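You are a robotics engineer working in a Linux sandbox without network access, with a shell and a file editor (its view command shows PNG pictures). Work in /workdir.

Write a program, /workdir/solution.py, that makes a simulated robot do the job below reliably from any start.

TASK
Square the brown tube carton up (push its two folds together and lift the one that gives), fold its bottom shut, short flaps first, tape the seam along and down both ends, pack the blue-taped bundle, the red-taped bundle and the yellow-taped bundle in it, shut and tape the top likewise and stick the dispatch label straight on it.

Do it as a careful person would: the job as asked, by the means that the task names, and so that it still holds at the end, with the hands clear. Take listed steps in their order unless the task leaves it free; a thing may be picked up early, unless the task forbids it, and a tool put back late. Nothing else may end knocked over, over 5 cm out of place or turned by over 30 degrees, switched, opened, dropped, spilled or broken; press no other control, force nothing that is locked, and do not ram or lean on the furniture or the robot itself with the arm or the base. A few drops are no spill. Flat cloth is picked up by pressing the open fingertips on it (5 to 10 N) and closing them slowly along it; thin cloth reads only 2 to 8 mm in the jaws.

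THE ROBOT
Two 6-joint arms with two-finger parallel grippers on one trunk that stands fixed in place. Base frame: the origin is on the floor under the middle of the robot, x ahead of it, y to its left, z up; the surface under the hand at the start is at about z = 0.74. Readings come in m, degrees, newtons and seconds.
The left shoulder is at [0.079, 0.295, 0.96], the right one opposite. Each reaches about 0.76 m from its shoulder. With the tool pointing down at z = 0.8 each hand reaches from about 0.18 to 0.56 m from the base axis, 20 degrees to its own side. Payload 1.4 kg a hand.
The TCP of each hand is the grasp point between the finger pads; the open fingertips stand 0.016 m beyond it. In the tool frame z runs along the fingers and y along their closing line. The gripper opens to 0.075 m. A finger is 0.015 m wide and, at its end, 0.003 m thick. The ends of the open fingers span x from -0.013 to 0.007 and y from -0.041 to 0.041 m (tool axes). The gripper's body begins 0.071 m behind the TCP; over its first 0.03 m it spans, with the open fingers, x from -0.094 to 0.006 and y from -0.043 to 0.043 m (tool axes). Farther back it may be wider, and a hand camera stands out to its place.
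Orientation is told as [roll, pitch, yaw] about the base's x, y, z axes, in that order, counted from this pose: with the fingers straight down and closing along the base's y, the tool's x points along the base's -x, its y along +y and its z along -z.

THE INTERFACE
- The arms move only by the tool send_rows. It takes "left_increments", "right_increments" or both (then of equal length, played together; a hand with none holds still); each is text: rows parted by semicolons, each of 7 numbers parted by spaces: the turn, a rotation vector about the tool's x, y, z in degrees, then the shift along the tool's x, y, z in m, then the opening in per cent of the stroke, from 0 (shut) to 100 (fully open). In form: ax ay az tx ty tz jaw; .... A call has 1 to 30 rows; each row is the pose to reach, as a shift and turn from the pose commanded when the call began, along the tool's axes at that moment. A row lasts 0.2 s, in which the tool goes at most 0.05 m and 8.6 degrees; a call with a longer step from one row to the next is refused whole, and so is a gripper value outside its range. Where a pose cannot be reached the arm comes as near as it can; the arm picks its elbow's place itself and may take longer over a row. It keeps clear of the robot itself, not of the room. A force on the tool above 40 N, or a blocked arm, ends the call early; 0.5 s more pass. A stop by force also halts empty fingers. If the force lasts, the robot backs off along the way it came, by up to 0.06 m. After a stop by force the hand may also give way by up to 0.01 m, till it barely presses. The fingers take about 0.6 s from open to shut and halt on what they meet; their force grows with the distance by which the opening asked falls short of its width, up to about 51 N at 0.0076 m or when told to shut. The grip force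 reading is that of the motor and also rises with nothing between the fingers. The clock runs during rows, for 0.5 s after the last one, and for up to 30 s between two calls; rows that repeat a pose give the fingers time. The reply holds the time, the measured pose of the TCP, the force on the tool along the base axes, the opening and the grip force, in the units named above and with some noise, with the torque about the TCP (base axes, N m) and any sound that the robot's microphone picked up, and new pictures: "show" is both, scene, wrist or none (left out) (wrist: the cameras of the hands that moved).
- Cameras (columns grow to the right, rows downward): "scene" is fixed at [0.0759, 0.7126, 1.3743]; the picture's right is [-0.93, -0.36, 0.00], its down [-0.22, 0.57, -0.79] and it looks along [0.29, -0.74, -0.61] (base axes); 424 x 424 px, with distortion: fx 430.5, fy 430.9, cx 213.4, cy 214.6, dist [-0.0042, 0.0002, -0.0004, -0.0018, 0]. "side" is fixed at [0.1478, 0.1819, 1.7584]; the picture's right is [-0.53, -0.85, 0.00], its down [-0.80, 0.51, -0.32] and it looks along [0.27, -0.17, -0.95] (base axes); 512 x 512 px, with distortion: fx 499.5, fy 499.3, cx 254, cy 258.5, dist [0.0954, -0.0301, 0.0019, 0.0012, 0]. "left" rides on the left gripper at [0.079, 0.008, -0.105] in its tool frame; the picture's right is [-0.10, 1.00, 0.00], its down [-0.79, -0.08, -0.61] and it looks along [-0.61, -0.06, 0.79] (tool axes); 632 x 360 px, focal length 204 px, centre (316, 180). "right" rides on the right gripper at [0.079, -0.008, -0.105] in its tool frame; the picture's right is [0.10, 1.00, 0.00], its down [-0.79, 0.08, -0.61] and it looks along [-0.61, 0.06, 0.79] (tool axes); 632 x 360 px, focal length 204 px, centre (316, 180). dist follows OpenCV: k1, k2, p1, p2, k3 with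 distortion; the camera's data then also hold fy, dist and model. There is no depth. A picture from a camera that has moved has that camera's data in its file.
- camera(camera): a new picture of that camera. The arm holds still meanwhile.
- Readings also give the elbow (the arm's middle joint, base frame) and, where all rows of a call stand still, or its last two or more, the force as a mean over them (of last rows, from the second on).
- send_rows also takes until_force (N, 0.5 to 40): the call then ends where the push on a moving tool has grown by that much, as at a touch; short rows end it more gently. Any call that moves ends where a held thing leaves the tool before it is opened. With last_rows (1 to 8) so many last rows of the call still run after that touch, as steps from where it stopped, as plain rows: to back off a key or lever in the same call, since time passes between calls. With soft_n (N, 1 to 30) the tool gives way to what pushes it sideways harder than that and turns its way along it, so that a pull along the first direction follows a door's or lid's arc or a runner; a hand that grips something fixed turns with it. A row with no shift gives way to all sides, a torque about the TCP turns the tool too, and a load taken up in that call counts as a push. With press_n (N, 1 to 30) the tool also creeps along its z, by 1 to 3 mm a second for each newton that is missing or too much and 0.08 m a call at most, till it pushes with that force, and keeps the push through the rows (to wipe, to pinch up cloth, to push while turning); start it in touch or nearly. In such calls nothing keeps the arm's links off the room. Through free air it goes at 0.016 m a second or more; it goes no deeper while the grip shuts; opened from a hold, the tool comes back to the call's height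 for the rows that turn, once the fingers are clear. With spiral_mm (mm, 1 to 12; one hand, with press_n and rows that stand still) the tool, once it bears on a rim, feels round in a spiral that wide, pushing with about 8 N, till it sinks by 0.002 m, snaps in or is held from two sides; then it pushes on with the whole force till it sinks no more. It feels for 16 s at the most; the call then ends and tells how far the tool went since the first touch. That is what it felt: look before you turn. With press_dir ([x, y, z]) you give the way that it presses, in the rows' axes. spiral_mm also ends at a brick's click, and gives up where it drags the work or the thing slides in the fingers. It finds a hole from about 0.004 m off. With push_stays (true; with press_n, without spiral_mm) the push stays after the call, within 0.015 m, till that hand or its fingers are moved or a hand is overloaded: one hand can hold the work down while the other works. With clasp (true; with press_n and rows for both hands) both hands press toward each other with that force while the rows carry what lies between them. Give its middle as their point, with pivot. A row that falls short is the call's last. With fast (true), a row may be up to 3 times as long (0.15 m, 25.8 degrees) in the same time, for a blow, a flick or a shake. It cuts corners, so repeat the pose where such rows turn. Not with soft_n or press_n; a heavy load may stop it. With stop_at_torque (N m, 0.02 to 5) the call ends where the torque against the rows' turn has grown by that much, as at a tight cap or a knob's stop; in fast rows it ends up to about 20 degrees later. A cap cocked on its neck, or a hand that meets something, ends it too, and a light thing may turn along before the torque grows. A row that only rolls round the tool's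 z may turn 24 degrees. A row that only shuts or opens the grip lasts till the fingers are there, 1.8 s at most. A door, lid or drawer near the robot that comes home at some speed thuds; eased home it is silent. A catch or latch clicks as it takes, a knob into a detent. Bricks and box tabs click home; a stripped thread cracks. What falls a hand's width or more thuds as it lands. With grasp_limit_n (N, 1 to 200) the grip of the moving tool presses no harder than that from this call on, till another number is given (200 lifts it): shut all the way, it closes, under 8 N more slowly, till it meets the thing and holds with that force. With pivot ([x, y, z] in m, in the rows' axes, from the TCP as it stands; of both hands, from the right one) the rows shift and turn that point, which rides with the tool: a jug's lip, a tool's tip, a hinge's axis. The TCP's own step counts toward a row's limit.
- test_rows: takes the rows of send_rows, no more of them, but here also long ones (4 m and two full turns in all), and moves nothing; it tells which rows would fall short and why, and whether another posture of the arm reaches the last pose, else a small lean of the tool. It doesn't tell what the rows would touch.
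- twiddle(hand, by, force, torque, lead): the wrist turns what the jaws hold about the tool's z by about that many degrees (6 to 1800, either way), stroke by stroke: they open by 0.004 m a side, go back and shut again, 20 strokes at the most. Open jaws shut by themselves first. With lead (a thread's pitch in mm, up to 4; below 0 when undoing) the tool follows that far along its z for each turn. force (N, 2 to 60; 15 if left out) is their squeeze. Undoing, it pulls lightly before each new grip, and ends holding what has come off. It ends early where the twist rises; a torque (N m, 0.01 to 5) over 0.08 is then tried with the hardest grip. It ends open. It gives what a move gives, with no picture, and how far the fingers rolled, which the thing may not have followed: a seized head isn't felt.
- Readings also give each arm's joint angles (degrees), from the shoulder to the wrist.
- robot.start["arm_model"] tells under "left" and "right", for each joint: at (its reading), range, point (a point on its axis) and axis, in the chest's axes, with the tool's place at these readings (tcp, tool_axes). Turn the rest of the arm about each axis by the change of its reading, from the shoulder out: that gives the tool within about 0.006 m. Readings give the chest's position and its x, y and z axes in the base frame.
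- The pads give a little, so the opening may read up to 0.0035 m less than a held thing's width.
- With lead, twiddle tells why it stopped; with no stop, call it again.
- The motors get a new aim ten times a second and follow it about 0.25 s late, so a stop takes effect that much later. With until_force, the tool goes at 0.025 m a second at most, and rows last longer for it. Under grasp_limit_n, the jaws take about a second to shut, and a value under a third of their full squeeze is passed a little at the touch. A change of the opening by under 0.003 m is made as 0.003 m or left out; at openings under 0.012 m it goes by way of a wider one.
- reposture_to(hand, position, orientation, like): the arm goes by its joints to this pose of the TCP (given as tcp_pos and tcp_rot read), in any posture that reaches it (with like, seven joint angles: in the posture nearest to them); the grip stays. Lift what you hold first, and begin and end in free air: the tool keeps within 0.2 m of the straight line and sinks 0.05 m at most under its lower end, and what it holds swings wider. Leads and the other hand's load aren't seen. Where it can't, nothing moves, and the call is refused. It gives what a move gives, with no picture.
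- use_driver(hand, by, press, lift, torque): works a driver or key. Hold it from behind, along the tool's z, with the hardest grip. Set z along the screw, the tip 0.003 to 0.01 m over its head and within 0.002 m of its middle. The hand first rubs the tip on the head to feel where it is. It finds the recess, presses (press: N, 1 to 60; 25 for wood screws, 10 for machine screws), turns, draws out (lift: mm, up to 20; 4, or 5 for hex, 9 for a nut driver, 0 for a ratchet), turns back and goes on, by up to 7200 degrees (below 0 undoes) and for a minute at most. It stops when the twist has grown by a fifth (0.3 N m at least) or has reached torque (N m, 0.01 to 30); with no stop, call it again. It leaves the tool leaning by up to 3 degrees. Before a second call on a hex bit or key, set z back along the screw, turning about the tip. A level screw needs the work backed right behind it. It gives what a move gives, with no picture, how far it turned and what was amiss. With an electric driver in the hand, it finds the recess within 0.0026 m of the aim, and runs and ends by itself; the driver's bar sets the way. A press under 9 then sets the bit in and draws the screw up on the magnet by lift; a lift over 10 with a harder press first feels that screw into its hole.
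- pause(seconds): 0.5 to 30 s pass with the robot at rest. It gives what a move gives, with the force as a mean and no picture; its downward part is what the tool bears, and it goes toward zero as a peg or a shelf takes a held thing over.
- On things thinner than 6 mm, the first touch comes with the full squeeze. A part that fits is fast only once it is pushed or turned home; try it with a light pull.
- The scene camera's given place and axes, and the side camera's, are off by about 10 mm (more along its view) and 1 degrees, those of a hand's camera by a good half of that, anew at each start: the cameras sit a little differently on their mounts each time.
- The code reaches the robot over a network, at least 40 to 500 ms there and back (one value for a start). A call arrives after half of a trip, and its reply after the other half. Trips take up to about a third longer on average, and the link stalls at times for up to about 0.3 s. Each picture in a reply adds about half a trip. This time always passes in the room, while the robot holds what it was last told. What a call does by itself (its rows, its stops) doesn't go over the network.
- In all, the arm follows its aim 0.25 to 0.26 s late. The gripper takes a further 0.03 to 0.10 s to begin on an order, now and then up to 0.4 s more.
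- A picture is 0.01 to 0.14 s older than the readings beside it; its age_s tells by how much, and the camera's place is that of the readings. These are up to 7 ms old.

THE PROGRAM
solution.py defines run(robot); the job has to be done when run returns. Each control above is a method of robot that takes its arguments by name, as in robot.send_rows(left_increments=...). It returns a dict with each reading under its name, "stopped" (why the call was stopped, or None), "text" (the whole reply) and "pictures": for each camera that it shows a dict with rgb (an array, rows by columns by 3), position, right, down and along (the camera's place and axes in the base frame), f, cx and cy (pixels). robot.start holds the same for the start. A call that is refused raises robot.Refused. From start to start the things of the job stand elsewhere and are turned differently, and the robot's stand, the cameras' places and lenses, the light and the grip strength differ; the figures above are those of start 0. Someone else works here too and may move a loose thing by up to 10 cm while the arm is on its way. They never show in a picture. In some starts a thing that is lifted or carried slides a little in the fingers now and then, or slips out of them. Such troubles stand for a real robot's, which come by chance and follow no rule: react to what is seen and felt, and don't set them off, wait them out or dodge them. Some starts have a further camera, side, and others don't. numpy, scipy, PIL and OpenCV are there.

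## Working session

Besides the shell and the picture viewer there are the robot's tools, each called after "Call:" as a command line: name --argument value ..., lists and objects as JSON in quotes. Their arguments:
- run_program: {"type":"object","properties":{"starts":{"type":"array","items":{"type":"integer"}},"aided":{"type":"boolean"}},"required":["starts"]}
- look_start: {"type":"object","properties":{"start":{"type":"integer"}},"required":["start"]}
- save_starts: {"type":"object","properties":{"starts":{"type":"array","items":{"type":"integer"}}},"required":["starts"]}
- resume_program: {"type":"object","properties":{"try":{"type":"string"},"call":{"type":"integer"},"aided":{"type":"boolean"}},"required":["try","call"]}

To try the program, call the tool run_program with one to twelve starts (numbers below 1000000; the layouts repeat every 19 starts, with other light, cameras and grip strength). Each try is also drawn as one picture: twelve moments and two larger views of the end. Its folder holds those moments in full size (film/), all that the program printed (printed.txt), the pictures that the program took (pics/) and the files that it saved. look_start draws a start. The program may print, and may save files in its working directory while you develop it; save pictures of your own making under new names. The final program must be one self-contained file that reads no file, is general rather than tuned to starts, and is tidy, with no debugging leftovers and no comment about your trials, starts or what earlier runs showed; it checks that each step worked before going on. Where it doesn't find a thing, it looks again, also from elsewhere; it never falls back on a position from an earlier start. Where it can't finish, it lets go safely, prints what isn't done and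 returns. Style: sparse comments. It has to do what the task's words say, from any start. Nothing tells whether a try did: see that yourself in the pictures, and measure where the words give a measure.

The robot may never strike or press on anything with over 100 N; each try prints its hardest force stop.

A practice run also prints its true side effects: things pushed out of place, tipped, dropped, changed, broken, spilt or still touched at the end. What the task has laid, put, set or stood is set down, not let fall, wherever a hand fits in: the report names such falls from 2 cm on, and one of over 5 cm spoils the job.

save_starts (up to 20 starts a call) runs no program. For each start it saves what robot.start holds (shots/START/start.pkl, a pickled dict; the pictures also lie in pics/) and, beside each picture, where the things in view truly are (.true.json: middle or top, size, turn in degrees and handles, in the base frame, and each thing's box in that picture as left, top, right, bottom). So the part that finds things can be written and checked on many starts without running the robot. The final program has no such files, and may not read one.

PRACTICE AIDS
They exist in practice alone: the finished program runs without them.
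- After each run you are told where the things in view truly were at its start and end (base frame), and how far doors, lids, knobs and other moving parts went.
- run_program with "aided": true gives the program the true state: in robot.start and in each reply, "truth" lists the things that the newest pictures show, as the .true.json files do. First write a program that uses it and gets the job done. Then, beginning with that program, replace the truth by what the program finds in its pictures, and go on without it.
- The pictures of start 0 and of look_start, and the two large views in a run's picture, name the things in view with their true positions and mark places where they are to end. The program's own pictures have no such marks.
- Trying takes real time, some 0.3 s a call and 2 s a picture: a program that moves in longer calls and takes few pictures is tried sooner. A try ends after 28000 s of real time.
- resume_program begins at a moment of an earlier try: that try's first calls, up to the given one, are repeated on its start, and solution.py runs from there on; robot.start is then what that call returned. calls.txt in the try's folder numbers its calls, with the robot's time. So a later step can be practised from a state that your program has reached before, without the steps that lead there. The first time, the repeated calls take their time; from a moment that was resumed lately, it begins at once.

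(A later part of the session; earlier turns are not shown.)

View /workdir/v/m.png

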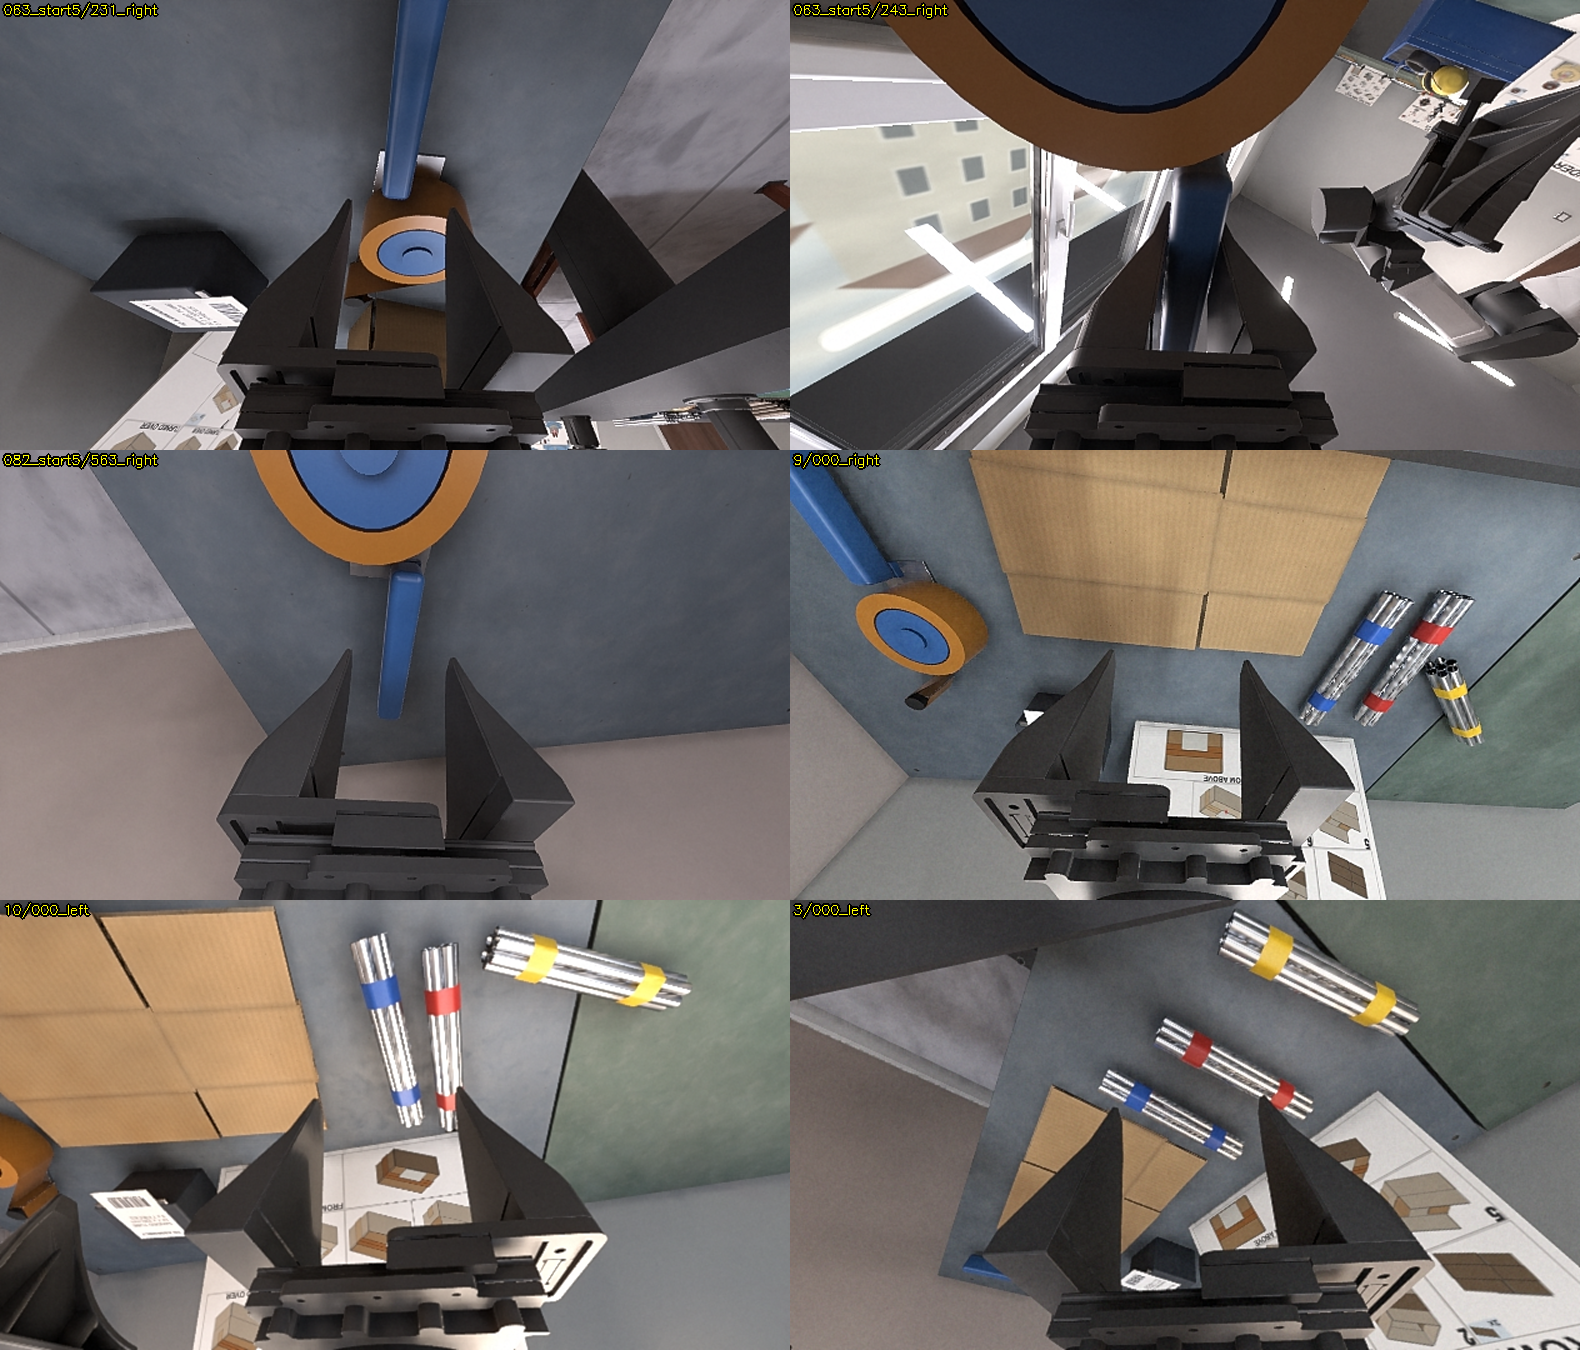

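```bash
cd /workdir && ls && wc -l src/*.py dev/*.py *.py
```

```text
__pycache__
col.py
crop.py
dev
exp
feas.py
fing.py
fitk.py
lay.py
lib.py
mk.sh
mont.py
old
ov.py
pics
plan.py
reg.py
rs.py
runs
shots
solution.py
src
start0
study.py
study2.py
t.py
tl.py
v
   192 src/10_geometry.py
   162 src/20_arm.py
   136 src/30_motion.py
   220 src/40_sight.py
   115 src/50_things.py
   194 src/60_looking.py
    47 dev/dev.py
    13 dev/survey.py
    25 col.py
     9 crop.py
    29 feas.py
    25 fing.py
     9 fitk.py
    18 lay.py
    19 lib.py
    18 mont.py
    24 ov.py
    22 plan.py
    34 reg.py
     7 rs.py
   599 solution.py
    47 study.py
    35 study2.py
     9 t.py
    26 tl.py
  2034 total
```

```bash
cd /workdir && cat src/00* 2>/dev/null; cat src/10_geometry.py src/20_arm.py
```

```text
"""Squares a tube carton up, tapes its bottom, packs three bundles, tapes its top and labels it."""
import math
from types import SimpleNamespace

import cv2
import numpy as np
from scipy.sparse.csgraph import shortest_path
from scipy.spatial.transform import Rotation


class Trouble(Exception):
    """A step did not work."""


# ---------------------------------------------------------------- geometry (metres and degrees; all of it takes arrays)

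UP = np.array([0.0, 0.0, 1.0])
TABLE = 0.74


def vec(*parts):
    return np.stack(np.broadcast_arrays(*parts), -1).astype(float)


def column(*values):
    """Moments of a motion, laid across the candidates of a search."""
    return np.array(values, float)[:, None]


def norm(v):
    return np.linalg.norm(v, axis=-1)


def unit(v):
    return v / (norm(v)[..., None] + 1e-12)


def sin(deg):
    return np.sin(np.radians(deg))


def cos(deg):
    return np.cos(np.radians(deg))


def wrap(deg, period=360.0):
    return (deg + period / 2) % period - period / 2


def heading(v):
    return np.degrees(np.arctan2(v[..., 1], v[..., 0]))


def least(*scores):
    """For each candidate, its worst score over all moments."""
    return np.min(np.broadcast_arrays(*[s.min(0) if np.ndim(s) > 1 else s for s in scores]), 0)


def spin(axis, deg):
    R = np.zeros(np.shape(deg) + (3, 3))
    i, j = (axis + 1) % 3, (axis + 2) % 3
    R[..., axis, axis] = 1
    R[..., i, i] = R[..., j, j] = cos(deg)
    R[..., j, i] = sin(deg)
    R[..., i, j] = -R[..., j, i]
    return R


def rx(deg):
    return spin(0, deg)


def ry(deg):
    return spin(1, deg)


def rz(deg):
    return spin(2, deg)


def act(R, v):
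    v = np.asarray(v, float)
    return v @ R.T if R.ndim == 2 else np.einsum("...ij,...j->...i", R, v)


def flip(R):
    return np.swapaxes(R, -1, -2)


def rotvec(R):
    return Rotation.from_matrix(np.array(R).reshape(-1, 3, 3)).as_rotvec(degrees=True).reshape(R.shape[:-1])


def from_rotvec(v):
    return Rotation.from_rotvec(np.array(v, float).reshape(-1, 3), degrees=True).as_matrix().reshape(np.shape(v) + (3,))


class Pose:
    def __init__(self, p=(0, 0, 0), R=np.eye(3)):
        self.p, self.R = np.asarray(p, float), np.asarray(R, float)

    def __matmul__(self, other):
        if isinstance(other, Pose):
            return Pose(self @ other.p, self.R @ other.R)
        return act(self.R, other) + self.p

    def listed(self):
        shape = np.broadcast_shapes(self.p.shape[:-1], self.R.shape[:-2])
        places = np.broadcast_to(self.p, shape + (3,)).reshape(-1, 3)
        return [Pose(p, R) for p, R in zip(places, np.broadcast_to(self.R, shape + (3, 3)).reshape(-1, 3, 3))]

    def inv(self):
        return Pose(-act(flip(self.R), self.p), flip(self.R))

    def moved(self, x=0.0, y=0.0, z=0.0):
        return Pose(self.p + vec(x, y, z), self.R)

    def along(self, x=0.0, y=0.0, z=0.0):
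        return Pose(self @ vec(x, y, z), self.R)

    def turned(self, R):
        return Pose(self.p, self.R @ R)

    def blend(self, other, share):
        share = np.asarray(share, float)[..., None]
        return Pose(self.p + share * (other.p - self.p), self.R @ from_rotvec(share * rotvec(flip(self.R) @ other.R)))

    def gap(self, other):
        return norm(other.p - self.p), norm(rotvec(flip(self.R) @ other.R))

    @property
    def yaw(self):
        return heading(self.R[..., 0])


def spot(x, y, yaw, z=TABLE):
    return Pose(vec(x, y, z), rz(yaw))


def stacked(poses):
    return Pose([pose.p for pose in poses], [pose.R for pose in poses])


def nudge(values):
    return Pose(values[:3], from_rotvec(values[3:6]))


class Box:
    def __init__(self, pose, low, high):
        self.pose, self.half = pose.along(*np.add(low, high) / 2), np.subtract(high, low) / 2

    def distance(self, points):
        d = np.abs((points - self.pose.p[..., None, :]) @ self.pose.R) - self.half
        worst = np.maximum(np.maximum(d[..., 0], d[..., 1]), d[..., 2])
        d = np.maximum(d, 0)
        return np.sqrt(np.einsum("...i,...i->...", d, d)) + np.minimum(worst, 0)

    def points(self, count=(2, 2, 2)):
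        grid = vec(*np.meshgrid(*[np.linspace(-h, h, n) if n > 1 else [0] for h, n in zip(self.half, count)])).reshape(-1, 3)
        return self.pose.p[..., None, :] + grid @ flip(self.pose.R)

    def hit(self, origin, rays):
        """How far each ray gets before it enters the box."""
        start, rays = self.pose.inv() @ origin, rays @ self.pose.R + 1e-9
        a, b = (-self.half - start) / rays, (self.half - start) / rays
        near, far = np.minimum(a, b).max(-1), np.maximum(a, b).min(-1)
        return np.where((near < far) & (near > 0), near, np.inf)


def search(score, enough=25.0, effort=1, **ranges):
    """Values that score well and stay near the wished ones. A range is (low, wished, high[, weight]) or a fixed value."""
    free = {name: (*r, 4.0)[:4] for name, r in ranges.items() if isinstance(r, tuple)}
    low, wished, high, weight = np.array(list(free.values()), float).T
    rng = np.random.default_rng(1)

    def named(values):
        return SimpleNamespace(**{**ranges, **dict(zip(free, values))})

    count = 40 * len(free) * effort
    trials = np.vstack([np.clip(wished, low, high), rng.uniform(low, high, (2 * count, len(free)))])
    kept = np.zeros((0, len(free) + 2))
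    for step in range(5 + 2 * effort):
        ease = np.broadcast_to(least(score(named(trials.T))), len(trials))
        worth = np.where(ease > 0, enough * np.tanh(ease / enough), ease) - (2 * (trials - wished) / (high - low + 1e-9)) ** 2 @ weight
        kept = np.vstack([kept, np.column_stack([trials, ease, worth])])
        kept = kept[np.argsort(-kept[:, -1])[:count // 10]]
        a, b, c = kept[rng.integers(len(kept), size=(3, count)), :-2]
        noise = rng.normal(size=a.shape) * (high - low) * 0.12 * 0.7 ** step
        trials = np.clip(a + 0.5 * (b - c) + noise * (rng.random(a.shape) < 0.5), low, high)
    best = named(kept[0, :-2])
    best.ease = kept[0, -2]
    return best


# ---------------------------------------------------------------- the arms' build

HANDS = ("left", "right")
OTHER = {"left": "right", "right": "left"}
ROOT = {"left": vec(0.06, 0.3, 0.96), "right": vec(0.06, -0.3, 0.96)}
UPPER, FORE, FORE_BEND = 0.264, math.hypot(0.245, 0.06), math.atan2(0.06, 0.245)
WRIST_LINK, WRIST_TO_TCP = 0.074, vec(0.044, 0, 0.1663)
LOW, HIGH = vec(-148, -88, 2, -88, -88, -118), vec(148, 118, 175, 88, 88, 118)
DOWN = np.diag([-1.0, 1.0, -1.0])
STROKE = 0.075

# Points of the tool: the fingertips, the fingers' straight edge, the camera's front.
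TIP, EDGE, LENS = vec(-0.002, 0, 0.016), vec(0.007, 0, -0.012), vec(0.085, 0, -0.103)

STIFFNESS = np.radians([80, 80, 80, 11, 10, 10])
FRICTION_LAG = vec(0.2, 0.42, 0.1, 0.15, 0.17, 0.18)
LAG_SPREAD = vec(0.25, 0.45, 0.3, 0.3, 0.3, 0.3)
LINK_GIVE = vec(0, 0.03, 0.02, 0.42, 0.45, 0.4)


def aim(yaw, lean=0.0, roll=0.0):
    """Fingers down with the camera behind them, leant toward the heading yaw, then rolled about themselves."""
    return rz(yaw) @ ry(-lean) @ DOWN @ rz(roll)


def with_point(point, place, R):
    """The tool's pose that has one of its points at a place."""
    return Pose(place - act(R, point), R)


def forward(hand, q):
    """The tool's pose, and a point and the axis of each joint."""
    R1 = rz(q[..., 0])
    R3 = R1 @ ry(q[..., 1] + q[..., 2] - 90)
    R4 = R3 @ ry(q[..., 3])
    R = R4 @ rz(q[..., 4]) @ rx(q[..., 5]) @ ry(90)
    shoulder = ROOT[hand] + 0.02 * R1[..., 0]
    elbow = shoulder + UPPER * (R1 @ ry(q[..., 1]))[..., 2]
    knuckle = elbow + R3 @ vec(0.245, 0, 0.06)
    wrist = knuckle + WRIST_LINK * R4[..., 0]
    points = np.stack([shoulder - 0.02 * R1[..., 0], shoulder, elbow, knuckle, wrist, wrist], -2)
    axes = np.stack([R1[..., 2], R1[..., 1], R1[..., 1], R1[..., 1], R4[..., 2], R[..., 2]], -2)
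    return Pose(wrist + R @ WRIST_TO_TCP, R), points, axes


def tool_at(hand, q):
    return forward(hand, q)[0]


def solve(hand, pose):
    """The joint angles for a pose, and the reach that is left."""
    wx, wy, wz = np.moveaxis(pose.p - pose.R @ WRIST_TO_TCP - ROOT[hand], -1, 0)
    q1 = np.arctan2(wy, wx)
    c, s = np.cos(q1), np.sin(q1)
    across = [c * pose.R[..., 1, k] - s * pose.R[..., 0, k] for k in range(3)]
    pitch = np.arctan2(-pose.R[..., 2, 2], c * pose.R[..., 0, 2] + s * pose.R[..., 1, 2])
    r = np.hypot(wx, wy) - 0.02 - WRIST_LINK * np.cos(pitch)
    z = wz + WRIST_LINK * np.sin(pitch)
    d = np.hypot(r, z)
    bend = np.arccos(np.clip((d * d - UPPER ** 2 - FORE ** 2) / (2 * UPPER * FORE), -1, 0.995))
    q2 = np.arctan2(r, z) - np.arctan2(FORE * np.sin(bend), UPPER + FORE * np.cos(bend))
    q3 = bend + FORE_BEND
    q = vec(q1, q2, q3, pitch - q2 - q3 + math.pi / 2, np.arcsin(np.clip(across[2], -1, 1)), np.arctan2(across[0], across[1]))
    return wrap(np.degrees(q)), UPPER + FORE - 0.004 - d


def levers(hand, q, point):
    """The joint torques for a unit force along each base axis at a point of the tool."""
    tool, points, axes = forward(hand, q)
    return np.cross(axes, (tool @ point)[..., None, :] - points)


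def pushing(hand, pose, force, point=TIP):
    """The command under which the soft arm stands at this pose while it pushes with this force."""
    q = solve(hand, pose)[0]
    return tool_at(hand, q + act(levers(hand, q, point), force) / STIFFNESS)


def sag(hand, q):
    """How far the links bend under their own weight, which the readings do not show."""
    tool, points, axes = forward(hand, q)
    middles = (points[..., 1:5, :] + points[..., 2:, :]) / 2
    centres = np.concatenate([middles, (tool @ vec(-0.03, 0, -0.1))[..., None, :]], -2)
    weights = np.triu(np.tile(vec(13.7, 9.8, 4.5, 3.9, 8.8), (6, 1)), -1)
    arms = np.cross(axes[..., None, :], centres[..., None, :, :] - points[..., None, :])[..., 2]
    return -(arms * weights).sum(-1) * LINK_GIVE


# ---------------------------------------------------------------- room to move

FINGER = np.array([(-0.003, 0, 0.009, 0.007), (-0.010, 0, -0.008, 0.012), (-0.022, 0, -0.026, 0.015),
                   (-0.045, 0, -0.046, 0.017), (-0.010, 0, -0.050, 0.017)])
HAND = np.array([(x, y, -0.088, 0.022) for x in (-0.075, -0.012) for y in (-0.024, 0.024)]
                + [(x, y, -0.105, 0.012) for x in (-0.07, -0.02) for y in (-0.053, 0.053)]
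                + [(-0.044, 0, -0.125, 0.038), (0.04, 0, -0.125, 0.012), (0.086, 0, -0.113, 0.022)])
FINGERS, GRIPPER = 2 * len(FINGER), 2 * len(FINGER) + len(HAND)
NOTHING = np.zeros((0, 4))
ARM_GAP = 0.03
SWEEP = vec(7, 7, 6, 4.5, 3.5, 2)
TABLE_TOP = Box(Pose(), (-1, -2, TABLE - 1), (2, 2, TABLE))
TRUNK = [Box(Pose(), (-0.06, -0.41, 0.775), (0.18, 0.41, 0.835)), Box(Pose(), (-0.082, -0.035, 0.8), (-0.012, 0.035, 1.8))] + [
    Box(Pose(root), (-0.05, -0.05, -0.13), (0.05, 0.05, 0.04)) for root in ROOT.values()]


class Stance:
    """An arm at some joint angles, as balls that fill its fingers, its hand, what it holds and its links."""

    def __init__(self, hand, q, jaw=0.0, held=NOTHING, reach=1.0):
        self.hand, self.q, self.reach = hand, q, reach
        tool, points, _ = forward(hand, q)
        spread = vec(0, jaw * STROKE / 200, 0, 0)
        parts = np.vstack([FINGER + spread, FINGER - spread, HAND, held])
        _, shoulder, elbow, knuckle, wrist, _ = np.moveaxis(points, -2, 0)
        links = [wrist] + [knuckle + t * (elbow - knuckle) for t in (0, 0.25, 0.5, 0.75, 1)]
        links += [elbow + t * (shoulder - elbow) for t in (0.28, 0.56, 0.84)]
        self.centres = np.concatenate([tool.p[..., None, :] + parts[:, :3] @ flip(tool.R), np.stack(links, -2)], -2)
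        self.radii = np.append(parts[:, 3], [0.042] + [0.045] * 8)
        self.own = np.array([True] * GRIPPER + [False] * len(held) + [True] * 9)

    def gap(self, box, first=0):
        return 1000 * (box.distance(self.centres[..., first:-3, :]) - self.radii[first:-3]).min(-1)

    def apart(self, other):
        """The robot itself keeps its arms some way apart; a held thing may come nearer."""
        a, b = self.centres, other.centres
        squares = (a * a).sum(-1)[..., None] + (b * b).sum(-1)[..., None, :] - 2 * a @ flip(b)
        needed = self.radii[:, None] + other.radii + ARM_GAP * np.outer(self.own, other.own)
        return 1000 * (np.sqrt(np.maximum(squares, 0)) - needed).min((-1, -2))


def route(clearance, a, b, gap=25.0):
    """Joint angles that lead from a to b clear of everything, or None."""
    rng = np.random.default_rng(0)
    first, last = clearance(a) - 2, clearance(b) - 2
    far = lambda u, v: norm((u - v) * SWEEP)
    free = lambda q: clearance(q) > np.minimum(gap, np.minimum(first + 0.1 * far(q, a), last + 0.1 * far(q, b)))
    line = lambda u, v: np.linspace(u, v, 2 + int(far(u, v) / 6))
    if free(line(a, b)).all():
        return [a, b]
    for count in (120, 450):
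        clouds = ((a, 20), (b, 20), (a, 60), (b, 60), ((a + b) / 2, 110))
        nodes = np.vstack([centre + rng.normal(size=(count, 6)) * size / SWEEP for centre, size in clouds])
        nodes = np.vstack([a, b, nodes[free(nodes)][:900]])
        cost = far(nodes[:, None], nodes) ** 1.3 + 60
        checked = set()
        for _ in range(count):
            before = shortest_path(cost, indices=0, return_predecessors=True)[1]
            way = [1]
            while way[0] > 0:
                way.insert(0, before[way[0]])
            if way[0] < 0:
                break
            edges = set(zip(way, way[1:]))
            blocked = {edge for edge in edges - checked if not free(line(*nodes[list(edge)])).all()}
            if not blocked:
                return list(nodes[way])
            checked |= edges - blocked
            for i, j in blocked:
                cost[i, j] = cost[j, i] = 0
    return None
```

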